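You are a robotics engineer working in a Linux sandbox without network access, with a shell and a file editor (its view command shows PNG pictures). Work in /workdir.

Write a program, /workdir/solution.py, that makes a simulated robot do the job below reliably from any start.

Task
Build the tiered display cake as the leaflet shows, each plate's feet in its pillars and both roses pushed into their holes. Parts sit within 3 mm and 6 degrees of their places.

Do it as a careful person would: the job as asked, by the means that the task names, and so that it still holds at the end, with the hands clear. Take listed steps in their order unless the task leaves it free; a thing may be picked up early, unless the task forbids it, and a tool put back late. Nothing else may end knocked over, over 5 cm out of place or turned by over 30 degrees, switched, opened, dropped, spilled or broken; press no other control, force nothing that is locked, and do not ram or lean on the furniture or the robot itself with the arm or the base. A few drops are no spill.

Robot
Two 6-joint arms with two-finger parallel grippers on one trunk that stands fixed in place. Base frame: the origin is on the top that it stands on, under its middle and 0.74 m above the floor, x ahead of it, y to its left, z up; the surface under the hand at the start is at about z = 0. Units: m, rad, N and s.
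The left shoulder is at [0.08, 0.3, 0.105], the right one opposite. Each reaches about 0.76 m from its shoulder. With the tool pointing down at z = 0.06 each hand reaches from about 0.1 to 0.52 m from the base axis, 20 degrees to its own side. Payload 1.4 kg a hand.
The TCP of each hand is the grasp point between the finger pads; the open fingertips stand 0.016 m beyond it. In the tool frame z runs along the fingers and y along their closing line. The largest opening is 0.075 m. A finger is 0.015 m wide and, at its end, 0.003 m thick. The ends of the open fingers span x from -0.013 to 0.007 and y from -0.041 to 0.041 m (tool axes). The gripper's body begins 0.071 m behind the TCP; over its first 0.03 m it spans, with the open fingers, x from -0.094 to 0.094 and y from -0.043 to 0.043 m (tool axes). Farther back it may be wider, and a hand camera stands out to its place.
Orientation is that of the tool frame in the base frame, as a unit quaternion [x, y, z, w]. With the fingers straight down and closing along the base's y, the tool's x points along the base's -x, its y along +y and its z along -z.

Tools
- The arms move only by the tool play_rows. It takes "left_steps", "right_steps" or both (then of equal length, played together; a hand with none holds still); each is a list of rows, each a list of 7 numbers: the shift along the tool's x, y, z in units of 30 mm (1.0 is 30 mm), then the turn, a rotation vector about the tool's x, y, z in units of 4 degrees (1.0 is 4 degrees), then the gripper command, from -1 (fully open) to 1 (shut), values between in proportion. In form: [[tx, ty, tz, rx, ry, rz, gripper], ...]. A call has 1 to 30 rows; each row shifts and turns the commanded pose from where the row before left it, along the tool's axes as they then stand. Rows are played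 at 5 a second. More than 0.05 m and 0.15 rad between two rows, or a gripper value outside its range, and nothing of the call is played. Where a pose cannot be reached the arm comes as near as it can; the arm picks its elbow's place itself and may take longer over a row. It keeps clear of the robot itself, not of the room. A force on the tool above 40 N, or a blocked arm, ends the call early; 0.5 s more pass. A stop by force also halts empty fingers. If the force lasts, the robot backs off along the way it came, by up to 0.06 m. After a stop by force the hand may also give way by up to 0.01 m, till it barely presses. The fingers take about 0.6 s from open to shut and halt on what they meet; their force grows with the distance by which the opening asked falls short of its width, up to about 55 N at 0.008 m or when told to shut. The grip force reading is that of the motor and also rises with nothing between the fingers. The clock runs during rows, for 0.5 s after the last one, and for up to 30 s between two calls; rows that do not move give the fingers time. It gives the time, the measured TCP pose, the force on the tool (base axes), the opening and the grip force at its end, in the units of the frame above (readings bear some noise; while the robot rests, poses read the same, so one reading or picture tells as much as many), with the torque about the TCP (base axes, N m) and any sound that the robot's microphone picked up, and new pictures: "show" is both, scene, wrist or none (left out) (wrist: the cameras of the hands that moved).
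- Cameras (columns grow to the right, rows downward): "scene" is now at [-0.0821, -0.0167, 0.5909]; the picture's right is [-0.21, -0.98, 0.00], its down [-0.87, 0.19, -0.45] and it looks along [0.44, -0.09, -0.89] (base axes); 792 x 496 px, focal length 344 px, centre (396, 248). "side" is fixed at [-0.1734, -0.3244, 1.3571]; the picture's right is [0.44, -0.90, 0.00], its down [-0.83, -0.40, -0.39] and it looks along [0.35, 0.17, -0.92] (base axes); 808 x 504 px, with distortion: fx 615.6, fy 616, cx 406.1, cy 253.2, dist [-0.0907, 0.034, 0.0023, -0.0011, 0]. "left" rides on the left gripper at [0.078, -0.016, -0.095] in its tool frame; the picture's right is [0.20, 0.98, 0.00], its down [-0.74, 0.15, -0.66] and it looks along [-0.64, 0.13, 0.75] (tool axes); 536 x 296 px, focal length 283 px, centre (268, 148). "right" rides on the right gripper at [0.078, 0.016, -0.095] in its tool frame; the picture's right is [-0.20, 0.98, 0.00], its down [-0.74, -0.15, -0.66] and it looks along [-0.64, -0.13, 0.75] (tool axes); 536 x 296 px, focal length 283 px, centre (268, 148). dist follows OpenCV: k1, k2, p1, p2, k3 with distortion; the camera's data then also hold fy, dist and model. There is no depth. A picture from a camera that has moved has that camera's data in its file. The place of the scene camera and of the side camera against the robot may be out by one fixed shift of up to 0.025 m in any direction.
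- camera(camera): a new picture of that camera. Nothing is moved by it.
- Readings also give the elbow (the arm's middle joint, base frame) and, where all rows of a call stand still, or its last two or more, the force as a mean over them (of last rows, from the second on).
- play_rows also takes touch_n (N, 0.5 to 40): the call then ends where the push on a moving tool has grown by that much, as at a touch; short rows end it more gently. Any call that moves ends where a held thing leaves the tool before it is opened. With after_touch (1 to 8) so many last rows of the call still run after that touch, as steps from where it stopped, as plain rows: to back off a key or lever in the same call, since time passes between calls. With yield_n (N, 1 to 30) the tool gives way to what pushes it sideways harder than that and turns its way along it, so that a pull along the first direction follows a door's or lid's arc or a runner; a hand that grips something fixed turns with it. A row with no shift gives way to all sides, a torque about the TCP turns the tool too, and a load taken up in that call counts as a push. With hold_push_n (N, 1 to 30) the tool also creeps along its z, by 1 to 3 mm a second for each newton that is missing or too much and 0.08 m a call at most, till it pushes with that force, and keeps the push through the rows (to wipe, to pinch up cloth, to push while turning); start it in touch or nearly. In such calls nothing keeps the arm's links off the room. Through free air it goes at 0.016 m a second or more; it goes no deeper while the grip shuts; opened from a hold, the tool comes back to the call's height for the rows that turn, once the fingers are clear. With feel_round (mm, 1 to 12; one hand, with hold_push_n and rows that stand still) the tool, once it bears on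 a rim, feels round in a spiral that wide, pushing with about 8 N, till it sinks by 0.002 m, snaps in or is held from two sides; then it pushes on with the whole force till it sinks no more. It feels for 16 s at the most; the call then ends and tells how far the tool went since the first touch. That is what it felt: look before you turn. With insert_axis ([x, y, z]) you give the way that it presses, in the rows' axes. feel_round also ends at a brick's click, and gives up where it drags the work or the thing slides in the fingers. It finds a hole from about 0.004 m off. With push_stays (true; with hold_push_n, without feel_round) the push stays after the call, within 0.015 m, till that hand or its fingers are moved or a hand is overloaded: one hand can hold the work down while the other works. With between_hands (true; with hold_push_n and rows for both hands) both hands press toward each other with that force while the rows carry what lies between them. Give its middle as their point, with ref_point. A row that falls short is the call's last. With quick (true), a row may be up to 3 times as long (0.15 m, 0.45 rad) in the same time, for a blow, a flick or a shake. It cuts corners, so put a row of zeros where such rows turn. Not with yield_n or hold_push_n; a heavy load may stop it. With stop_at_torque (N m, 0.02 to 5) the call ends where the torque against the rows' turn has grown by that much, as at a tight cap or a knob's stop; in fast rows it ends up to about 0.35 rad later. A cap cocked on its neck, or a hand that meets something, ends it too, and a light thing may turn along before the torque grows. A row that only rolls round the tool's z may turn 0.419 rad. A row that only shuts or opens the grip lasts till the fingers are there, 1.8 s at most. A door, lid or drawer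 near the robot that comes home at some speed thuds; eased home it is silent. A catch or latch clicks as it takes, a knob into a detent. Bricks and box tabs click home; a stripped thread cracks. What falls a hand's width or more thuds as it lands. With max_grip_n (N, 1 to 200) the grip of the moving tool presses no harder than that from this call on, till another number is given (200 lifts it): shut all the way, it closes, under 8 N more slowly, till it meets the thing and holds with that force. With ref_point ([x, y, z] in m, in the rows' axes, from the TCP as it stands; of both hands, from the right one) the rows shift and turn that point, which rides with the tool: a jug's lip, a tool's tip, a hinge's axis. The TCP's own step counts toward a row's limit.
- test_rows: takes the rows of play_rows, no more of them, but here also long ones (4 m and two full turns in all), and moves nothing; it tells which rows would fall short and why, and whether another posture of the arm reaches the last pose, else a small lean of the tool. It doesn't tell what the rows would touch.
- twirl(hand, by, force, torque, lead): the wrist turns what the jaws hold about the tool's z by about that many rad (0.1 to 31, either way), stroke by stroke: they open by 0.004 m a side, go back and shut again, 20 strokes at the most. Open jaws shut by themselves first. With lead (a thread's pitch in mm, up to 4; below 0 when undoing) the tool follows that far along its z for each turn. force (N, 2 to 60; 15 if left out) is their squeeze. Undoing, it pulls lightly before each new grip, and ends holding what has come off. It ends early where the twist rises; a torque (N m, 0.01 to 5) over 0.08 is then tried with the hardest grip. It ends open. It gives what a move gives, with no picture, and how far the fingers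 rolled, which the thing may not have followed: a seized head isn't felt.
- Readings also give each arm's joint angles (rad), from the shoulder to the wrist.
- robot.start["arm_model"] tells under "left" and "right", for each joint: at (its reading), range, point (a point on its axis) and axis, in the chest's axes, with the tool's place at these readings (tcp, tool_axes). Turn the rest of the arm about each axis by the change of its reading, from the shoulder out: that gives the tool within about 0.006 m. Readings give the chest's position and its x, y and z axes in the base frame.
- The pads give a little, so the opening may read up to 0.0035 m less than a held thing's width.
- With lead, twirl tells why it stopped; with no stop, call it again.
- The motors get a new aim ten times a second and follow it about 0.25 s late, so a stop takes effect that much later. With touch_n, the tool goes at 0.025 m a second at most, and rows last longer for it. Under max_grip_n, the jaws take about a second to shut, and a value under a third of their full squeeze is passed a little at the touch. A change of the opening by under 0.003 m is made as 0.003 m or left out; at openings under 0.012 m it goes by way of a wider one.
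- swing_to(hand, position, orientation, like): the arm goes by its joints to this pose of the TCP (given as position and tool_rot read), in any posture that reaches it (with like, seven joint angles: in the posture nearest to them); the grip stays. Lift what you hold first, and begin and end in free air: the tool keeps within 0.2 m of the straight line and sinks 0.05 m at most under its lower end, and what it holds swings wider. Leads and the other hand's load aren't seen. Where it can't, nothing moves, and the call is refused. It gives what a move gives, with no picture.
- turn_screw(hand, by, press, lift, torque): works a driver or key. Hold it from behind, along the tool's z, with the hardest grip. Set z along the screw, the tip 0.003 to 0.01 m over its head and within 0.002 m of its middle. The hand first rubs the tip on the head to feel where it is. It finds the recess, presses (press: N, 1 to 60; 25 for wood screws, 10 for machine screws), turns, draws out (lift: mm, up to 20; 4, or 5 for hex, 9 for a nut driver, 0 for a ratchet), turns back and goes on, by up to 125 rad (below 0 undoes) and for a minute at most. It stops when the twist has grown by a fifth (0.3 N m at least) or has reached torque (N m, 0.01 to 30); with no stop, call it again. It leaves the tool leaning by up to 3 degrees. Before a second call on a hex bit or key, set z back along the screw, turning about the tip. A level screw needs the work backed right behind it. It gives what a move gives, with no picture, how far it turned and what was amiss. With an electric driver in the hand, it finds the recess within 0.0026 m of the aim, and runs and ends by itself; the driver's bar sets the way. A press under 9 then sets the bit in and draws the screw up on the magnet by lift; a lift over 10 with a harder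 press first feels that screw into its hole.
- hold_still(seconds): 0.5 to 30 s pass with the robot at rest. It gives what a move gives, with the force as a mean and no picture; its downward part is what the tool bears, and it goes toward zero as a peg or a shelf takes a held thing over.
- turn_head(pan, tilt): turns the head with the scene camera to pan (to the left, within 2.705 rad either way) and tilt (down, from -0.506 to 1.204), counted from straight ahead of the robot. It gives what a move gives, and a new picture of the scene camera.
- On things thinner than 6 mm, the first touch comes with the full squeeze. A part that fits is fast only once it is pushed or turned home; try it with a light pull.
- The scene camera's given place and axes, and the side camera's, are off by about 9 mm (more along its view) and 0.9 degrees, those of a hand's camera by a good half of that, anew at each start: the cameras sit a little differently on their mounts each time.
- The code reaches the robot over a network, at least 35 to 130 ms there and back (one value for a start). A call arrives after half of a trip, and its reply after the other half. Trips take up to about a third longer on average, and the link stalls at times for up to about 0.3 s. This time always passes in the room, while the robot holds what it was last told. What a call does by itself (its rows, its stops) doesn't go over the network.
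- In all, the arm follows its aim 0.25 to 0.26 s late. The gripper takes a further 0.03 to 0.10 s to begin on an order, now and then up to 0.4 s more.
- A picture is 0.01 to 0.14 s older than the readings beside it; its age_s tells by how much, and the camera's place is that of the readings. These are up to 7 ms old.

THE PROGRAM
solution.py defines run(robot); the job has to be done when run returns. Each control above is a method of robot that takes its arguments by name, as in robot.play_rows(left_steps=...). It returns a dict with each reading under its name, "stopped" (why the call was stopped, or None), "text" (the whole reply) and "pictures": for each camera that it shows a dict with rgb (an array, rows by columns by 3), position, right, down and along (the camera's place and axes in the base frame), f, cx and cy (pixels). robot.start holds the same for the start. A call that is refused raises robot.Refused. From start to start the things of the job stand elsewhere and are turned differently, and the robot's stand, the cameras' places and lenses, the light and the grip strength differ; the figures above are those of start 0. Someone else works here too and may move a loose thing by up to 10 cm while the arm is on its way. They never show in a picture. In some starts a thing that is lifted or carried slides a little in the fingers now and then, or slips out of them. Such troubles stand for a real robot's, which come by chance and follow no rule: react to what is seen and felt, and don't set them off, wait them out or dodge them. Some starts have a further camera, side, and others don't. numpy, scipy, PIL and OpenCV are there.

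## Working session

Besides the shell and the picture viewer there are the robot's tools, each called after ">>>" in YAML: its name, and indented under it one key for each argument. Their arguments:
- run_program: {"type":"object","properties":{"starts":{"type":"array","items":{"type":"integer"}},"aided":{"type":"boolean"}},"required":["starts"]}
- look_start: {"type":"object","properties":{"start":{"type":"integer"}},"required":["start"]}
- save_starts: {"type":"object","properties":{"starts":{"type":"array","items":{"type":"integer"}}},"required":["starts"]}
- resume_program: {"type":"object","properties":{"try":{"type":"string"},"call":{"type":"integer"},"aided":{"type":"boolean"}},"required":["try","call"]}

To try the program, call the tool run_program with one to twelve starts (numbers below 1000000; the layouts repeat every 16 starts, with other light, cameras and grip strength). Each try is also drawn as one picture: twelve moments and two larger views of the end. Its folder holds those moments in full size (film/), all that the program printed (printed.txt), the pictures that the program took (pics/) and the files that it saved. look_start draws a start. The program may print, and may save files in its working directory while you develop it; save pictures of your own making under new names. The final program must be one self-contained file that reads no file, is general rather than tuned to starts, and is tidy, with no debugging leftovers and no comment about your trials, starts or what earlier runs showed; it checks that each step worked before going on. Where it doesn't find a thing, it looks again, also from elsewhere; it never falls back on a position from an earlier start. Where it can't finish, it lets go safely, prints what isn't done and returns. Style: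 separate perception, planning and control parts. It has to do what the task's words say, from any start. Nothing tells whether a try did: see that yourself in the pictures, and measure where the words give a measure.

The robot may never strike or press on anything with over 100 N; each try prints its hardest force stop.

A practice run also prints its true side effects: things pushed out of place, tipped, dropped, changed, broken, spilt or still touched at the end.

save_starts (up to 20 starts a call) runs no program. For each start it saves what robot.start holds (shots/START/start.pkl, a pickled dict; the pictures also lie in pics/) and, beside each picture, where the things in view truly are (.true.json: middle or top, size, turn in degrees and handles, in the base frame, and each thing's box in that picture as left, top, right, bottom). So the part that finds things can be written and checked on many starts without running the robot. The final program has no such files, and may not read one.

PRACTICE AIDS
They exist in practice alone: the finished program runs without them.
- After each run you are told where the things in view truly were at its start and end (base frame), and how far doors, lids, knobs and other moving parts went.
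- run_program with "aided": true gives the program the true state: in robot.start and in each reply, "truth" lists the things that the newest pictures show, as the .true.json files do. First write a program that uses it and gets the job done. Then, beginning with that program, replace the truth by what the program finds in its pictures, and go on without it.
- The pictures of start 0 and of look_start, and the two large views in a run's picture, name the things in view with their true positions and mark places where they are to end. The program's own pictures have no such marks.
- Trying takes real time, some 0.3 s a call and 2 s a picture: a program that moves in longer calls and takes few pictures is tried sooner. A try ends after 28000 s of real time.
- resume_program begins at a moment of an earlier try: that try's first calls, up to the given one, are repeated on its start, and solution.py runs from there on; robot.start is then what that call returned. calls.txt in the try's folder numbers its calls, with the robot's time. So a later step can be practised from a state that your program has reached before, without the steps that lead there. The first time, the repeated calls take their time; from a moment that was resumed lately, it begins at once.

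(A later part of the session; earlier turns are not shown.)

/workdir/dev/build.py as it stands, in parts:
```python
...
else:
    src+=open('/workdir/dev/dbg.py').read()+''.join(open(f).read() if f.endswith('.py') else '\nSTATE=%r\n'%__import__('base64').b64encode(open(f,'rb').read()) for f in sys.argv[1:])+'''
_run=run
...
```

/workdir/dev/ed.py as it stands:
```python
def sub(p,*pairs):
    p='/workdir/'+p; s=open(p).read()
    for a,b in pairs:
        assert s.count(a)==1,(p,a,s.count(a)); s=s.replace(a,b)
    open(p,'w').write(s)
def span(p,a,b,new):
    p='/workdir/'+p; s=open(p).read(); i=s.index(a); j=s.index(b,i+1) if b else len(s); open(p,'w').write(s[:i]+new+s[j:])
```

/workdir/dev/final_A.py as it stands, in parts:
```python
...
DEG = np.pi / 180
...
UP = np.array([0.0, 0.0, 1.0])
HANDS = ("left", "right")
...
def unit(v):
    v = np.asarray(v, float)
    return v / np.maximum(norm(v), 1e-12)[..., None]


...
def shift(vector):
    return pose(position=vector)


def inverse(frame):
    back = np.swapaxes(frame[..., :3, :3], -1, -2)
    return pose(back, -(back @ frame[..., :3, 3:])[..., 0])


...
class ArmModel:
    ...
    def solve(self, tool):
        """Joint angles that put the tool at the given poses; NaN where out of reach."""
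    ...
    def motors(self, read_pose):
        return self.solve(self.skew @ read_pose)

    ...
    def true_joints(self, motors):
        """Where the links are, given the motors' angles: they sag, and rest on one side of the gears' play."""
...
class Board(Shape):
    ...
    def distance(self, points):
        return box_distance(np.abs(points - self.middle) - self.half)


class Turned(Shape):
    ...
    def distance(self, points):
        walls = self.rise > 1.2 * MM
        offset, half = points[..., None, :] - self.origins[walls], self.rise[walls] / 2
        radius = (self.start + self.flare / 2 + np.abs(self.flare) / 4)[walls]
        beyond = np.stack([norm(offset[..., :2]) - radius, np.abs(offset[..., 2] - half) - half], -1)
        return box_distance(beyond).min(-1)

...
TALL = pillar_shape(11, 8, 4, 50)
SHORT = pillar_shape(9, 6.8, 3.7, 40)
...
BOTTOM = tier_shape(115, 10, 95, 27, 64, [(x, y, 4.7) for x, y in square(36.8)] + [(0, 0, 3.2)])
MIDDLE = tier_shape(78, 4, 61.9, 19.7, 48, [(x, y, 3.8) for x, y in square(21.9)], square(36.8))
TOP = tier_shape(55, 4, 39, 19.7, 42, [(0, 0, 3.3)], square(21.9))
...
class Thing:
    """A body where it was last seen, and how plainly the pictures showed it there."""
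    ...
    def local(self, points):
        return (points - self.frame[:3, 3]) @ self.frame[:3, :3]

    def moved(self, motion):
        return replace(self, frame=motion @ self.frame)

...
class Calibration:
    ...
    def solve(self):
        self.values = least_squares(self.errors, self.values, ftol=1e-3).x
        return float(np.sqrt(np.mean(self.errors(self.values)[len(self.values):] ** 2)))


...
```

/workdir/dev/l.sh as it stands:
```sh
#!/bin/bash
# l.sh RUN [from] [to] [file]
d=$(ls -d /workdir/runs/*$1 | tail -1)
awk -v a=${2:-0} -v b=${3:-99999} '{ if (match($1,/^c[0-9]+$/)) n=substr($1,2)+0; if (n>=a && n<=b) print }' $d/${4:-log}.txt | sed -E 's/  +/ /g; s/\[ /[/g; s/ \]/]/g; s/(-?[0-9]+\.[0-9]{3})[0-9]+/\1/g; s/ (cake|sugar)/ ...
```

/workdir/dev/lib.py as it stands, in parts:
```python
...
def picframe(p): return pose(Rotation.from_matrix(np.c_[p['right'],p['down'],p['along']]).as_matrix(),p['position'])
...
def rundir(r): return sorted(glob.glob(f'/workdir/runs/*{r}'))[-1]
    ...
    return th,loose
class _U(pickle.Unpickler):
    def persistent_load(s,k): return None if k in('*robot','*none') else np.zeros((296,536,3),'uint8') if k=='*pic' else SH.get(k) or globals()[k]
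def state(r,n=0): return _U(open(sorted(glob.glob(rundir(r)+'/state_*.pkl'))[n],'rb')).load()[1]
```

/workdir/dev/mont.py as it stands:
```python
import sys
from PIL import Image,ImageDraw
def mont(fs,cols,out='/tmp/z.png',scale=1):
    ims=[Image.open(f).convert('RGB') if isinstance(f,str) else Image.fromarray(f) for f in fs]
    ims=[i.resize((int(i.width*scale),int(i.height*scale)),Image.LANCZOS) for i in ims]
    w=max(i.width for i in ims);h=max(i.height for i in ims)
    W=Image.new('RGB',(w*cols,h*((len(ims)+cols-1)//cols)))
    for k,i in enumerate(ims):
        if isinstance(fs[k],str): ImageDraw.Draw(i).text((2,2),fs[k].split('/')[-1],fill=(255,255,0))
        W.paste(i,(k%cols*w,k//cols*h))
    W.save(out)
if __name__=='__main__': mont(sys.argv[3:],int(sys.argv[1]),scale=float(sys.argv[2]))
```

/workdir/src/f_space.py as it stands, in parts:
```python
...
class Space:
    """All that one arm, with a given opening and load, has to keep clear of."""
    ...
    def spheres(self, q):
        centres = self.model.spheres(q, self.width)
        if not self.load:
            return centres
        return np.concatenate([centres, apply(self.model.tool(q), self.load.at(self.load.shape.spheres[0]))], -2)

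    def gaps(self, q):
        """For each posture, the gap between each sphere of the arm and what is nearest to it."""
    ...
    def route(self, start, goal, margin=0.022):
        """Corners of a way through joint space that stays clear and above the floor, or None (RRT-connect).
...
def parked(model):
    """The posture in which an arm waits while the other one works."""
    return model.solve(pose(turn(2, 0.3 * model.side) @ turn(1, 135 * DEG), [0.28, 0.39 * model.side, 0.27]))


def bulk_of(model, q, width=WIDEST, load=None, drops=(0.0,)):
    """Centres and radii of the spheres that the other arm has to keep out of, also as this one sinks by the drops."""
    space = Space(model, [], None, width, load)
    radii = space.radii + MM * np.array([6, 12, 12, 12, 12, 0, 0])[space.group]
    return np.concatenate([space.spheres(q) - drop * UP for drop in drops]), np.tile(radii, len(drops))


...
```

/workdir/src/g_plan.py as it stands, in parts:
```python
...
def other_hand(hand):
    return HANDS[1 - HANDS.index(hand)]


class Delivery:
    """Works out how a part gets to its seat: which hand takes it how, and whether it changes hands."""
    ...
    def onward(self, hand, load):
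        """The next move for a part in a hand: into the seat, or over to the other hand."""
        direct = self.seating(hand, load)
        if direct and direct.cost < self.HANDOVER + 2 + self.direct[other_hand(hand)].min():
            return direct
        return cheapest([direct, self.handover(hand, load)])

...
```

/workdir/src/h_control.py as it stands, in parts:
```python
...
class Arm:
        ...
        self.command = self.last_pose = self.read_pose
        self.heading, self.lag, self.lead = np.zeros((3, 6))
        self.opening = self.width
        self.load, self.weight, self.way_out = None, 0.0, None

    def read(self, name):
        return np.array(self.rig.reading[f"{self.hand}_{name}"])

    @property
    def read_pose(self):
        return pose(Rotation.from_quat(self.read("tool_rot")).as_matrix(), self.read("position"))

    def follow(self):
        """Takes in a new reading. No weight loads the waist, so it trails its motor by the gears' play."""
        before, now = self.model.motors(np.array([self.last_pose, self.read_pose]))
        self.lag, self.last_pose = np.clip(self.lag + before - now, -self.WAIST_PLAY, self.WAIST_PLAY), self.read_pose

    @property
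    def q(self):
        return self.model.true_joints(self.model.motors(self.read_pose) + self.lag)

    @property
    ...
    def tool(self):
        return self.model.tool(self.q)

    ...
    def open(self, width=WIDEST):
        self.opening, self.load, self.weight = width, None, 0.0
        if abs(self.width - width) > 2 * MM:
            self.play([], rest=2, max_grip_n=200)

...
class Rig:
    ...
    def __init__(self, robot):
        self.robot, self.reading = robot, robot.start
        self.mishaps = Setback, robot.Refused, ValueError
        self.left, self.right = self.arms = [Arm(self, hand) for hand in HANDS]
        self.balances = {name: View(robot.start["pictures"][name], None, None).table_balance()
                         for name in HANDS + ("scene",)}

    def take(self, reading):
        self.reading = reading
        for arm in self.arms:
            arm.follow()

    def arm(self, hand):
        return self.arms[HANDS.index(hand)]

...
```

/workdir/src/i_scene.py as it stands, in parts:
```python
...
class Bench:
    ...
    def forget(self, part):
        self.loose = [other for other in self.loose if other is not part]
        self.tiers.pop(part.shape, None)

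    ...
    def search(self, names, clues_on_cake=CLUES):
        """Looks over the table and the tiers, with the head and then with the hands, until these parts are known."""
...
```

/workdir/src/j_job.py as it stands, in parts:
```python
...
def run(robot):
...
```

```bash
cd /workdir && W=200 dev/l.sh 024_start1 395 408 | cut -c1-200; W=200 dev/l.sh 024_start1 488 500; cat > /tmp/r.py <<'EOF'
exec(open('/workdir/dev/lib.py').read())
import re
def tier_routes(run):
    d=rundir(run); log=open(d+'/log.txt').read(); tr=[l for l in open(d+'/trace.txt')]
    b=state(run,5); c0=int(re.search(r'c(\d+) checkpoint 5',log)[1]); m=re.search(r'c(\d+) checkpoint 6',log); c1=int(m[1]) if m else 9999
    tier=b.tiers[MIDDLE]; b.forget(tier); A=b.rig.right.model; load=None; prev=None
    for l in tr:
        p=l.split(); c=int(p[0][1:])
        if not c0<c<=c1 or p[1]!='right': continue
        q=np.array(re.search(r' q \[([^\]]+)\]',l)[1].split(),float)*DEG
        if p[2]=='grip' and load is None: load=tier.moved(inverse(A.tool(q)))
        if p[2]=='travel' and load is not None:
            L=b.rig.left.model; sp=Space(A,b.things,bulk_of(L,parked(L)),0.003,load,b.floor)
            if run.endswith('039_start44'):
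                seat=b.tiers[BOTTOM].frame@shift(UP*(BOTTOM.top+TALL.top)); M={'left':L,'right':A}
                D=Delivery(MIDDLE,seat,lambda h,w,load=None,ignored=(): Space(M[h],b.things,bulk_of(M[other_hand(h)],parked(M[other_hand(h)])),w,load)); q=A.solve(D.onward('right',load).offer)
            A.shunned=[]; t=time.process_time(); w=sp.route(prev,q) or sp.route(prev,q,0.008)
            if not w: print(run,'no way'); return
            Q=np.concatenate([np.linspace(a,e,30) for a,e in zip([prev]+w,w)]); F=A.tool(Q)@load.frame
            print(run,len(w),'corners; max z %.2f max tilt %.0f  %.1fs'%(F[:,2,3].max(),np.degrees(np.arccos(F[:,2,2].min())),time.process_time()-t))
            if run.endswith('039_start44'): print(np.c_[F[::6,:3,3],np.degrees(np.arccos(F[::6,2,2])),np.degrees(Q[::6]).round(),sp.gaps(Q[::6]).min(1)])
            return
        prev=q
for r in sys.argv[1:]: tier_routes(r)
EOF
python3 /tmp/r.py 039_start44 039_start46 $(cd runs; ls -d 037_*)
```

```text
c402 closing [-.079 .854 .317 .278 -.008 -.155] 
c403 gripped .015 
c405 held <short pillar [.313 .345 .048] tilt 92.1 az 26 s .66> [-.002 -.599 -.423 -.238 .589 1.059] TRUE short pillar [.312, .345, .048] tilt 90 yaw 115.0 #112
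c405 onward left 0 False [-.335 -.927 -.164] [.338 -.163 .198] 
c406 !! play_rows stopped in row 6 (left hand): the held thing left the tool; the commanded pose is now the measured one [] 
c407 SETBACK the left arm's move ended early: stopped in row 6 (left hand): the held thing left the tool; the commanded pose is now the measured one 
c489 located <short pillar [.427 .038 .008] tilt 92.4 az 142 s .78> <short pillar [.427 .039 .008] tilt 92.2 az 142 s .77> TRUE short pillar [.424, .037, .009] tilt 91 yaw -128.0 #131 #132
c489 pick left .88 .034 [.420 -.328 -.845] [.866 . -.5 -.030 . .026] 
c494 hover <short pillar [.428 .038 .008] tilt 92.7 az 142 s .69> .588 TRUE short pillar [.424, .037, .009] tilt 91 yaw -128.0 #133
c496 closing [-.162 -.675 -.500 .151 .280 .080] 
c497 gripped .016 
c498 !! play_rows stopped in row 8 (left hand): the held thing left the tool; the commanded pose is now the measured one [] 
c499 SETBACK the left arm's move ended early: stopped in row 8 (left hand): the held thing left the tool; the commanded pose is now the measured one Traceback (most recent call last):
  File "/tmp/r.py", line 24, in <module>
    for r in sys.argv[1:]: tier_routes(r)
                           ~~~~~~~~~~~^^^
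  File "/tmp/r.py", line 5, in tier_routes
    b=state(run,5); c0=int(re.search(r'c(\d+) checkpoint 5',log)[1]); m=re.search(r'c(\d+) checkpoint 6',log); c1=int(m[1]) if m else 9999
  File "<string>", line 99, in state
AttributeError: Can't get attribute 'Refused' on <module '__main__' from '/tmp/r.py'>
```

```bash
cd /workdir && python3 - <<'EOF'
exec(open('/workdir/dev/ed.py').read())
sub('src/h_control.py',('''        self.mishaps = Setback, robot.Refused, ValueError
''',''),('''    def take(self, reading):''','''    @property
    def mishaps(self):
        """What ends an attempt: a setback, a refused call, or figures that do not work out."""
        return Setback, self.robot.Refused, ValueError

    def take(self, reading):'''))
sub('dev/dbg.py',('''class _U(pickle.Unpickler):
''','''class _U(pickle.Unpickler):
    def find_class(s, m, n): return Exception if n == 'Refused' else super().find_class(m, n)
'''))
EOF
grep -n "_U" dev/lib.py | cut -c1-220; echo "class Refused(Exception): pass" >> dev/lib.py; python3 /tmp/r.py 039_start44 039_start46 $(cd runs; ls -d 037_*)
```

```text
97:class _U(pickle.Unpickler):
99:def state(r,n=0): return _U(open(sorted(glob.glob(rundir(r)+'/state_*.pkl'))[n],'rb')).load()[1]
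039_start44 2 corners; max z 0.29 max tilt 58  0.3s
[[  0.287  -0.395   0.066   1.158 -70.     24.    156.    -71.     80.     72.      0.017]
 [  0.306  -0.405   0.097  11.078 -66.     16.    151.    -72.     80.     74.      0.037]
 [  0.324  -0.406   0.137  23.197 -62.      9.    145.    -73.     80.     75.      0.085]
 [  0.337  -0.396   0.185  35.323 -57.      1.    140.    -74.     79.     77.      0.118]
 [  0.344  -0.375   0.236  47.45  -53.     -6.    134.    -75.     79.     79.      0.118]
 [  0.342  -0.349   0.281  57.559 -50.    -12.    130.    -75.     79.     80.      0.117]
 [  0.399  -0.281   0.289  45.359 -32.     -5.    128.    -71.     65.     82.      0.118]
 [  0.443  -0.195   0.283  33.087 -15.      3.    127.    -66.     52.     84.      0.118]
 [  0.464  -0.091   0.257  20.997   2.     10.    125.    -62.     38.     86.      0.108]
 [  0.451   0.024   0.212   9.308  19.     18.    124.    -58.     24.     88.      0.085]]
039_start46 3 corners; max z 0.17 max tilt 19  0.1s
037_start32 2 corners; max z 0.15 max tilt 7  0.1s
037_start33 2 corners; max z 0.15 max tilt 6  0.1s
037_start34 3 corners; max z 0.19 max tilt 27  0.1s
037_start35 3 corners; max z 0.20 max tilt 26  0.1s
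037_start36 3 corners; max z 0.20 max tilt 27  0.1s
037_start37 3 corners; max z 0.18 max tilt 21  0.1s
037_start38 2 corners; max z 0.37 max tilt 50  5.6s
037_start39 3 corners; max z 0.12 max tilt 10  6.5s
037_start40 2 corners; max z 0.18 max tilt 6  0.1s
037_start41 2 corners; max z 0.29 max tilt 58  0.3s
037_start42 1 corners; max z 0.16 max tilt 1  0.0s
037_start43 2 corners; max z 0.15 max tilt 25  0.0s
```

```bash
cd /workdir && cat > /tmp/g.py <<'EOF'
exec(open('/workdir/dev/lib.py').read())
b=state('039_start44',5); B=b.tiers[BOTTOM].frame; M=B@shift(UP*(BOTTOM.top+TALL.top)); T=M@shift(UP*(MIDDLE.top+SHORT.top))
st=[Thing(MIDDLE,M),Thing(TOP,T)]
for f in sorted(glob.glob('/workdir/runs/038_start44/pics/[678]*t.json')):
    n,h=f.split('/')[-1][:-5].split('_')
    if int(n)<660: continue
    A=b.rig.arm(h).model; mount=b.calibration.mounts[HANDS.index(h)]
    q=A.true_joints(A.motors(picframe(json.load(open(f)))@inverse(mount))); out=''
    for d in (0,.04) if n=='750' else (0,):
        t=A.tool(q); qq=A.solve(shift(-d*unit(UP-t[:3,2]))@t); s=A.spheres(qq,.05); g=np.min([x.shape.distance(x.local(s)) for x in st],0)-A.radii
        out+=' gap %.0f group %d #%d'%(g.min()*1e3,A.group[g.argmin()],g.argmin())
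    print(n,h,np.degrees(q).round(),t[:3,3],out)
EOF
python3 /tmp/g.py
```

```text
660 left [-79. -18. 136. -15.  31. -56.] [ 0.189 -0.089  0.219]  gap 62 group 5 #38
663 left [-12.  12.  98.  46. -14. -98.] [0.456 0.128 0.132]  gap 184 group 4 #37
666 left [ -8.  12.  98.  51. -21.  60.] [0.438 0.221 0.098]  gap 246 group 5 #81
668 left [-16.  25.  75.  68. -10. -50.] [0.431 0.13  0.13 ]  gap 168 group 4 #36
670 left [-29.  28.  73.  69.  12. -37.] [0.416 0.11  0.107]  gap 130 group 4 #36
681 right [47. 43. 69. 24. -9. 33.] [0.468 0.128 0.057]  gap 37 group 1 #6
688 left [-33.  17.  93.  54.  23.  97.] [0.46  0.163 0.13 ]  gap 156 group 5 #57
693 right [ 53.  47.  50.  58. -18. -94.] [0.472 0.091 0.114]  gap 40 group 1 #6
696 right [ 57.  42.  62.  31. -23.  61.] [0.413 0.193 0.113]  gap 65 group 1 #6
699 right [ 53.  45.  52.  58. -18. -95.] [0.47  0.084 0.124]  gap 46 group 1 #6
702 left [ -5.  25.  80.  66. -27.  85.] [0.471 0.232 0.096]  gap 271 group 5 #81
704 right [36. 29. 88. 24. 22. 93.] [0.429 0.094 0.116]  gap 28 group 2 #11
708 right [ 52.  43.  58.  51. -16. -94.] [0.472 0.089 0.115]  gap 50 group 1 #6
713 right [ 47.  44.  68.  25. -12.  36.] [0.469 0.128 0.058]  gap 36 group 1 #6
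717 right [ 33.  34.  73.  40.  31. 105.] [0.445 0.091 0.157]  gap 58 group 2 #11
720 right [ 52.  41.  60.  51. -16. -94.] [0.466 0.084 0.123]  gap 58 group 1 #6
726 right [ 48.  50.  52.  39. -12.  14.] [0.468 0.126 0.064]  gap 18 group 1 #6
730 right [ 53.  46.  52.  57. -18. -95.] [0.469 0.087 0.119]  gap 44 group 1 #6
732 right [46. 29. 84. 19. 15. 26.] [0.392 0.129 0.111]  gap 60 group 2 #11
736 left [ -15.   21.   82.   61.   -7. -112.] [0.475 0.124 0.132]  gap 190 group 4 #37
739 left [-36.  18.  91.  55.  23. -41.] [0.395 0.105 0.092]  gap 109 group 4 #36
750 right [  55.   60.   37.   60.  -17. -108.] [0.476 0.136 0.065]  gap 16 group 1 #6 gap 9 group 1 #6
766 right [ 70.   6. 151. -51. -31.  98.] [0.25  0.089 0.106]  gap 54 group 4 #16
768 left [ -5. -27. 139.  40. -50.  -9.] [0.242 0.154 0.128]  gap 206 group 5 #62
770 left [-63. -34. 115.  72.  15. -70.] [0.156 0.119 0.198]  gap 214 group 5 #62
779 right [ 70.   6. 151. -51. -31.  98.] [0.252 0.089 0.107]  gap 53 group 4 #16
781 left [-11. -25. 132.  48. -46.  31.] [0.25  0.158 0.129]  gap 215 group 5 #62
783 left [-62. -30. 131.  57.  42. -42.] [0.229 0.173 0.134]  gap 208 group 5 #81
786 right [ 70.   6. 151. -51. -30.  98.] [0.251 0.09  0.106]  gap 54 group 4 #16
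788 left [-10. -19. 127.  53. -41. -11.] [0.245 0.151 0.137]  gap 200 group 5 #62
790 left [-11. -25. 132.  48. -46.  32.] [0.25  0.159 0.128]  gap 215 group 5 #62
797 right [ 70.   6. 151. -51. -30.  98.] [0.251 0.089 0.106]  gap 53 group 4 #16
799 left [-10. -19. 127.  52. -41. -12.] [0.245 0.147 0.138]  gap 197 group 5 #62
801 left [-11. -25. 132.  48. -46.  31.] [0.249 0.157 0.127]  gap 213 group 5 #62
811 right [58. 14. 92. 71. 17. 54.] [0.16  0.018 0.125]  gap 60 group 5 #81
816 left [-38. -12. 121.  65. -27.  93.] [0.228 0.124 0.099]  gap 166 group 5 #57
821 left [-42.   5. 122.  55. -22. -84.] [0.187 0.048 0.056]  gap 115 group 5 #85
833 left [  1. -23. 136.  44. -43. -26.] [0.265 0.177 0.127]  gap 221 group 5 #63
835 right [60.  6. 98. 31. 14. 61.] [0.212 0.123 0.187]  gap 116 group 4 #30
837 right [60.  6. 98. 32. 14. 61.] [0.212 0.122 0.185]  gap 116 group 4 #30
840 left [ -0. -23. 117.  25. -49.  32.] [0.383 0.189 0.262]  gap 265 group 5 #62
842 right [ 75.   7.  85.  31. -32.  42.] [0.246 0.139 0.265]  gap 146 group 0 #1
844 right [ 46.  15.  75.  33.  32. -65.] [0.384 0.112 0.275]  gap 96 group 4 #37
848 right [37. 21. 90. -8. 48. 73.] [0.38  0.129 0.269]  gap 43 group 2 #12
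849 left [ -0. -23. 117.  25. -49.  32.] [0.383 0.189 0.262]  gap 265 group 5 #62
866 right [ 25. -11.  79.  76.  16. -20.] [ 0.305 -0.154  0.297]  gap 39 group 5 #63
869 left [-40.  -4. 105.  13. -46. -35.] [ 0.278 -0.058  0.28 ]  gap 46 group 5 #38
871 left [-67. -16. 136. -31.  15. -78.] [ 0.231 -0.101  0.276]  gap 37 group 5 #38
875 left [ -74.    6.   92.   47.   15. -106.] [ 0.186 -0.132  0.201]  gap 45 group 5 #67
```

```bash
cd /workdir && wc -l src/* && cat src/j_job.py
```

```text
   244 src/a_geometry.py
   214 src/b_shapes.py
   241 src/c_view.py
   153 src/d_find.py
   112 src/e_calibrate.py
   149 src/f_space.py
   305 src/g_plan.py
   230 src/h_control.py
   311 src/i_scene.py
   392 src/j_job.py
  2351 total


@dataclass(eq=False)
class Step:
    """One part, the tier that carries it, and its place on that tier."""
    name: str
    shape: Turned
    base: Turned
    place: np.ndarray


TOLERANCE = np.array([3 * MM, 3 * MM, 6 * DEG])
FAR_FIRST = [3, 0, 2, 1]
LEAFLET_STEPS = [
    Step("pink rose", ROSE, BOTTOM, BOTTOM.holes[4]),
    *(Step("tall pillar", TALL, BOTTOM, hole) for hole in BOTTOM.holes[FAR_FIRST]),
    Step("middle tier", MIDDLE, BOTTOM, UP * (BOTTOM.top + TALL.top)),
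    *(Step("short pillar", SHORT, MIDDLE, hole) for hole in MIDDLE.holes[FAR_FIRST]),
    Step("top tier", TOP, MIDDLE, UP * (MIDDLE.top + SHORT.top)),
    Step("red rose", ROSE, TOP, TOP.holes[0])]


class Fitting:
    """Carries out the next step: takes the part, brings it over its seat, sets it in and checks it."""

    ATTEMPTS = 12

    def __init__(self, bench, steps):
        self.bench, self.rig, self.step = bench, bench.rig, steps[0]
        self.name, self.shape, self.is_tier = self.step.name, self.step.shape, self.step.shape in STANDS
        self.wanted = [step.name for step in steps if step.shape not in STANDS]
        self.last_known = bench.tiers.get(self.shape)
        self.released = self.fallen = self.seat_in_doubt = False
        self.passed_over, self.pushes, self.cameras = 0, 0, []

    @property
    def base(self):
        return self.bench.tiers[self.step.base]

    @property
    def seat(self):
        return self.base.frame @ shift(self.step.place)

    def miss(self, part):
        """How a part is off its seat: the distance across, the height and the angle."""
        way = gap(seated_pose(part, self.seat), part.frame)
        return np.array([norm(way[:2]), way[2], norm(way[3:])])

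    def is_stuck_in(self, part):
        """Whether a rose's stem may be in its tight hole, so that lifting the rose would lift the tier."""
        tip = part.at(UP * self.shape.bottom) - self.seat[:3, 3]
        return self.shape is ROSE and norm(tip[:2]) < 3.5 * MM and tip[2] < 2.5 * MM and self.miss(part)[2] < 20 * DEG

    @property
    def stuck(self):
        """Whether the pictures plainly showed a rose part of the way in its hole."""
        return bool(self.last_known) and self.last_known.score > 0.4 and self.is_stuck_in(self.last_known)

    def space_for(self, hand, width, load=None, ignored=()):
        other = self.rig.arm(other_hand(hand)).model
        return Space(self.rig.arm(hand).model, self.bench.besides(*ignored), bulk_of(other, parked(other)), width, load)

    def carry_out(self):
        for arm in self.rig.arms:
            arm.model.shunned.clear()
        self.bench.futile = []
        for attempt in range(self.ATTEMPTS):
            self.bench.unrest = min(0.7 * attempt, 2.0)
            try:
                self.recover(afresh=attempt % 4 == 3)
                if not self.released:
                    self.deliver()
                return self.check()
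            except self.rig.mishaps as setback:
                print(f"{self.name}: {setback}")
                note("SETBACK", setback, '' if isinstance(setback, Setback) else traceback.format_exc())  #D
        raise Setback(f"the {self.name} could not be put in place")

    def deliver(self):
        delivery = Delivery(self.shape, self.seat, self.space_for)
        arm = next((arm for arm in self.rig.arms if arm.load), None) or self.pick(delivery)
        if not self.is_stuck_in(arm.held):
            arm = self.bring(arm, delivery)
            self.line_up(arm)
        self.push_home(arm)

    # ---- After a setback ----

    def recover(self, afresh=False):
        """Opens the hands that hold nothing, draws the hands back, and notes where a part was lost."""
        for arm in self.rig.arms:
            other = self.rig.other(arm)
            if arm.load and not arm.holds and not other.holds:
                self.last_known, self.fallen, self.cameras = arm.held, True, []
                self.released = (self.miss(arm.held)[:2] < [0.01, 0.06]).all()
            if arm.load and (other.holds or not arm.holds or self.is_stuck_in(arm.held)):
                self.released |= self.is_stuck_in(arm.held)
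                arm.open(released_width(arm.load))
            with suppress(Blocked):
                arm.withdraw()
            if arm.load and afresh and not self.is_tier:
                self.set_down(arm)
        if self.seat_in_doubt:
            self.seat_in_doubt, self.cameras = False, []
            self.bench.follow_cake()

    def set_down(self, arm):
        """Lays a small part on the table; rests a tier on its stand or else on its pillars."""
        if self.is_tier:
            rests = self.bench.furniture[STANDS[self.shape]].frame @ pose(turn(2, np.arange(0, 90, 10) * DEG))
            moves = (Delivery(self.shape, rest, self.space_for).seating(arm.hand, arm.load)
                     for rest in [*rests, self.seat])
            move = next(filter(None, moves), None)
        else:
            move = setting_down(self.space_for(arm.hand, arm.width, arm.load), arm.hand)
        if not move:
            raise Setback("there is no way to put it down")
        self.approach(move).glide(move.tool, 0.004)
        self.last_known = self.bench.remember(arm.held)
        self.let_go(arm, arm.tool[:3, :3] @ leaving(arm.load) if self.is_tier else move.away)

    # ---- Taking the part ----

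    def find(self):
        bench, clues = self.bench, CLUES_ON_CAKE.get(self.shape)
        if self.is_tier:
            return bench.locate_tier(self.last_known)
        if self.stuck:
            return self.last_known, []
        if self.fallen:
            spot = self.last_known.centre - UP * backdrop(self.last_known.centre, DOWN, bench.fixtures)[0]
            view = bench.look_down(spot, (0.24, 0.28))
            bench.take_stock(view, 0.45, clues if bench.on_a_tier(self.last_known) else CLUES)
        known = sum(part.name == self.name for part in bench.loose)
        if known < (self.wanted.count(self.name) if self.fallen or self.passed_over else 1):
            bench.search([name for name in self.wanted if name == self.name], clues)
        self.fallen = False
        return bench.locate(self.name, self.passed_over)

    def approach(self, move, share=1.0):
        arm = self.rig.arm(move.hand)
        if not arm.load:
            arm.open(move.opening)
        self.bench.go(arm, arm.model.solve(move.before(share)))
        arm.settle(move.before(share), 1.5 * MM)
        arm.way_out = move.before(share)
        return arm

    def close_on(self, arm, move, part):
        with suppress(Blocked):
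            arm.reach(move.before(0.5), tolerance=1.2 * MM)
            arm.reach(move.tool, tolerance=1 * MM)
        if norm(gap(arm.tool, move.tool)[:3]) > 5 * MM:
            raise Blocked(f"the {arm.hand} hand cannot get to it")
        note("closing", gap(arm.tool, move.tool) * ([1e3] * 3 + [57.3] * 3))  #D
        arm.grip(200 if self.is_tier or self.pushes else 30)
        load = part.moved(inverse(arm.tool))
        arm.load = load if self.is_tier else between_pads(load)
        note("gripped", arm.width)  #D
        if not 0.35 * held_width(load) < arm.width < held_width(load) + 6 * MM:
            arm.model.shunned.append(arm.q)
            arm.open(move.opening)
            raise Setback(f"the {arm.hand} hand did not get hold of it")

    def pick(self, delivery):
        bench = self.bench
        part, views = self.find()
        move = delivery.picking(part)
        if not move:
            self.passed_over += 1
            raise Setback("no hand can take it where it lies")
        note("pick", move.hand, move.cost, move.opening, move.tool[:3, 2], (inverse(move.tool) @ part.frame)[:3, 2:].T.ravel())  #D
        arm = self.approach(move)
        view, others = bench.look(None if self.is_tier else arm), bench.besides(part)
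        seen = fit(part, [view.doubted(3 * MM) if self.is_tier else view] + views, resting_belief(part), others)
        score = fit(seen, [view], near(seen.frame, (2 if self.is_tier else 0.5) * MM, 1 * DEG), others, (3, 2)).score
        note("hover", seen, score, true_near(seen.centre), view=view, things=[seen], others=others)  #D
        if Outline(seen, view, others).share > 0.2 and (score < 0.3 or norm(seen.centre - part.centre) > 7 * MM):
            part.score = 0.0
            raise Setback("it is no longer where it was")
        if not self.is_tier and not self.stuck:
            move.tool = seen.frame @ inverse(part.frame) @ move.tool
            part = bench.remember(seen, part)
        self.close_on(arm, move, part)
        bench.forget(part)
        if self.is_tier:
            arm.bear(WEIGHTS[self.shape])
            arm.way_out = shift(0.025 * UP) @ move.tool
            arm.reach(arm.way_out, 0.004, tolerance=2 * MM)
        elif not self.is_stuck_in(part):
            arm.withdraw()
        return arm

    # ---- Bringing it to its seat ----

    def study_load(self, arm, views):
        """Finds how the part lies in the hand, and tells whether the views show it."""
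        if not arm.holds:
            raise Setback(f"it slipped out of the {arm.hand} hand")
        seen = find_held(arm.held, arm.tool, views, self.bench.things)
        note("held", seen, gap(arm.held.frame, seen.frame) * ([1e3] * 3 + [57.3] * 3), true_near(seen.centre), seen.scores.round(2), view=views, things=[seen], others=self.bench.things)  #D
        from_outside = [norm(view.eye - (arm.tool @ arm.model.mount)[:3, 3]) > 0.02 for view in views]
        shown = seen.score > 0.25 and not (seen.scores[from_outside] < 0.25).all()
        if shown:
            arm.load = seen.moved(inverse(arm.tool))
        return shown

    def study_over_seat(self, arm, views):
        anchored = [self.bench.anchored(view, self.base) for view in views]
        if not any(anchored):
            self.seat_in_doubt = True
            raise Setback(f"the {TIER_NAMES[self.step.base]} is not seen where it was")
        if not self.study_load(arm, [exact or view.doubted() for exact, view in zip(anchored, views)]):
            raise Setback("the pictures do not show how it lies in the hand")

    def bring(self, arm, delivery):
        """Gets the part over its seat, in the sight of the other hand; gives the arm that then holds it."""
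        for _ in range(8):
            move, planned = delivery.onward(arm.hand, arm.load), arm.load
            if not move:
                break
            note("onward", move.hand, move.cost, move.offer is not None, move.tool[:3, 2], move.tool[:3, 3])  #D
            if move.offer is not None:
                arm = self.hand_over(arm, move)
                continue
            self.approach(move)
            self.study_over_seat(arm, self.views_of_load(arm))
            if as_planned(planned, arm.load):
                return arm
        raise Setback("there is no way to its seat")

    def views_of_load(self, arm):
        """Pictures of the held part from different sides. The cameras that took the last ones stay there."""
        held, observer = arm.held, self.rig.other(arm)
        views = [] if self.is_tier else [self.bench.look(arm)]
        self.cameras, wanted = [None] + [arm] * len(views), inspections(held)
        telling = [view for view in views if self.shape is not ROSE and view.frame[2, 2] < -0.3]
        for target, ranges, elevations, sights, keep_low in wanted[len(telling):]:
            with suppress(Blocked):
                views.append(self.bench.watch(target, ranges, elevations, sights,
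                                              view_dislike(held, keep_low, telling)))
                telling.append(views[-1])
                self.cameras[0] = observer
        return views if self.cameras[0] else views + [self.bench.look()]

    def hand_over(self, giver, move):
        self.bench.go(giver, giver.model.solve(move.offer))
        giver.settle(move.offer, 1.5 * MM)
        planned = giver.load.moved(move.offer)
        views = [view.doubted() for view in self.views_of_load(giver)]
        if not self.study_load(giver, views):
            raise Setback("the pictures do not show how it lies in the hand")
        if not as_planned(planned, giver.held):
            return giver
        grasp = inverse(planned.frame) @ move.tool
        move.tool = giver.held.frame @ grasp
        taker, offered = self.approach(move, 1.3), giver.held
        self.study_load(giver, [self.bench.look(taker), self.bench.look(giver).doubted()])
        if not as_planned(offered, giver.held):
            return giver
        move.tool = giver.held.frame @ grasp
        self.close_on(taker, move, giver.held)
        if self.is_tier:
            taker.bear(giver.weight)
        taker.way_out = None
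        self.let_go(giver, giver.tool[:3, :3] @ leaving(giver.load) * 1.3)
        return taker

    @staticmethod
    def let_go(arm, away):
        was_loaded, spot = arm.weight, arm.tool
        if was_loaded:
            arm.bear(0.0)
        arm.way_out = shift(away) @ spot
        arm.open(released_width(arm.load))
        if was_loaded:
            arm.settle(spot, 3 * MM)
        arm.withdraw()

    # ---- Setting it in ----

    def tool_over_seat(self, arm, height=0.0):
        return shift(height * UP) @ seated_pose(arm.held, self.seat) @ inverse(arm.load.frame)

    def hover(self, arm, clear, tolerance=0.7 * MM):
        """Brings the tip of the peg, or the feet, to some height over the seat."""
        def entered():
            return self.is_stuck_in(arm.held)

        if not entered():
            arm.reach(self.tool_over_seat(arm, clear - self.shape.bottom), 0.004, until=entered,
                      point=arm.load.at(UP * self.shape.bottom), tolerance=tolerance * np.array([1, 1, 3]))

    def line_up(self, arm):
        """Aims the part at its seat until the pictures show it right over it."""
        clear = (8 if self.shape is ROSE else 4) * MM
        self.hover(arm, clear + 6 * MM, 1.4 * MM)
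        for _ in range(3):
            self.hover(arm, clear)
            if self.is_stuck_in(arm.held):
                return
            expected = arm.held.centre
            self.study_over_seat(arm, [self.bench.look(camera) for camera in self.cameras])
            if norm(arm.held.centre - expected) > 2.5 * MM:
                self.study_over_seat(arm, self.views_of_load(arm))
            aside, askew = norm((arm.held.at(UP * self.shape.bottom) - self.seat[:3, 3])[:2]), self.miss(arm.held)[2]
            note("aimed", aside * 1e3, askew * 57.3)  #D
            if aside < 1.3 * MM and askew < (1.2 if self.is_tier else 2.5) * DEG:
                break
        if self.shape is ROSE:
            self.hover(arm, 4 * MM)

    def push_home(self, arm):
        """Lowers the part into its seat, pushes until it sinks no further, and lets go."""
        home, depth = self.tool_over_seat(arm), -self.shape.bottom
        arm.way_out = self.tool_over_seat(arm, 0.035)
        arm.glide(home, 0.003)
        heights = [np.inf, self.miss(arm.held)[1]]
        note("lowered", heights[-1], gap(arm.tool, home) * ([1e3] * 3 + [57.3] * 3))  #D
        for force in (4, 8, 12, 16, 20, 24, 28, 32) if self.shape is ROSE else (2, 4, 6):
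            at_rest = self.shape is not ROSE or force > 16 + 8 * self.pushes and heights[-2] - heights[-1] < 1 * MM
            missed_hole = force > 8 and heights[-1] > depth - 2 * MM
            if missed_hole or at_rest and heights[-1] < 1 * MM or heights[-1] < -2.5 * MM:
                break
            arm.press(home, force)
            heights.append(self.miss(arm.held)[1])
            note("pressed", force, heights[-1], gap(arm.tool, home) * ([1e3] * 3 + [57.3] * 3))  #D
        if heights[-1] > 0.55 * depth:
            self.seat_in_doubt = True
            raise Setback("it does not go into its seat")
        arm.press(arm.tool, arm.weight)
        self.last_known, self.released = arm.held, True
        self.pushes += self.shape is ROSE
        if self.step.base is TOP:
            self.straighten_cake(arm)
        self.let_go(arm, arm.tool[:3, :3] @ leaving(arm.load) if self.is_tier else 0.035 * UP)

    def straighten_cake(self, arm):
        """The pillars have some play, so a push may leave the cake leaning. Sets it upright by the held part."""
        tier, others = self.base, self.bench.besides(self.base) + [arm.held]
        for _ in range(3):
            views = [self.bench.look(camera) for camera in self.cameras] or self.views_of_load(arm)
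            seen = fit(tier, [view.doubted() for view in views],
                       near(tier.frame, [3 * MM, 3 * MM, 0.5 * MM], 0.3 * DEG), others)
            lean = (seen.centre - tier.centre) * [1, 1, 0]
            note("lean", lean * 1e3, seen.score, true_near(seen.centre), view=views, things=[seen], others=others)  #D
            if seen.score < 0.4 or not 1.2 * MM < norm(lean) < 5 * MM:
                break
            arm.reach(shift(-lean) @ arm.tool, tolerance=0.5 * MM)

    def check(self):
        """Makes sure that the part sits in its seat; in doubt, by pictures from further sides."""
        bench = self.bench
        placed = replace(self.last_known, frame=seated_pose(self.last_known, self.seat))
        self.last_known = bench.remember(placed, self.last_known)
        limits = TOLERANCE * (1.0 if self.pushes > 1 else [0.8, 0.8, 0.35 if self.is_tier else 0.75])
        views, self.cameras = [bench.look(camera) for camera in self.cameras], []
        for further in range(3):
            if further or not views:
                target, ranges, elevations, sights, keep_low = inspections(placed)[0]
                views.append(bench.watch(target, ranges, elevations, sights[sights[:, 2] >= self.seat[2, 3] - 1 * MM],
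                                         view_dislike(placed, keep_low, views), [placed]))
            seen = fit(placed, [bench.anchored(view, self.base) or view.doubted() for view in views],
                       near(placed.frame, 2 * MM, 3 * DEG), bench.besides(placed), (8, 5, 3, 2))
            note("check", seen, self.miss(seen) * [1e3, 1e3, 57.3], true_near(seen.centre), seen.scores.round(2), view=views, things=[seen], others=bench.besides(placed))  #D
            if seen.score > 0.33 and (np.abs(self.miss(seen)) < limits).all():
                return bench.build_in(placed)
        self.last_known, self.released, self.fallen = bench.remember(seen, placed), False, True
        raise Setback("it does not sit in its place")


def run(robot):
    bench, steps, fitting = Bench(Rig(robot)), list(LEAFLET_STEPS), None
    bench, steps = restore(bench, steps)  #D
    try:
        if bench.head is None:  #D
         bench.explore()
         bench.search([step.name for step in steps if step.shape not in STANDS])
        while steps:
            checkpoint(bench, 12 - len(steps), steps[0].name)  #D
            fitting = Fitting(bench, steps)
            fitting.carry_out()
            steps.pop(0)
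    except bench.rig.mishaps as failure:
        print(f"Giving up: {failure}. Not in place: {', '.join(step.name for step in steps)}.")
    for arm in sorted(bench.rig.arms, key=lambda arm: not arm.holds):
        with suppress(*bench.rig.mishaps):
            if arm.load:
                fitting.recover()
            if arm.holds:
                fitting.set_down(arm)
            bench.park(arm)
```

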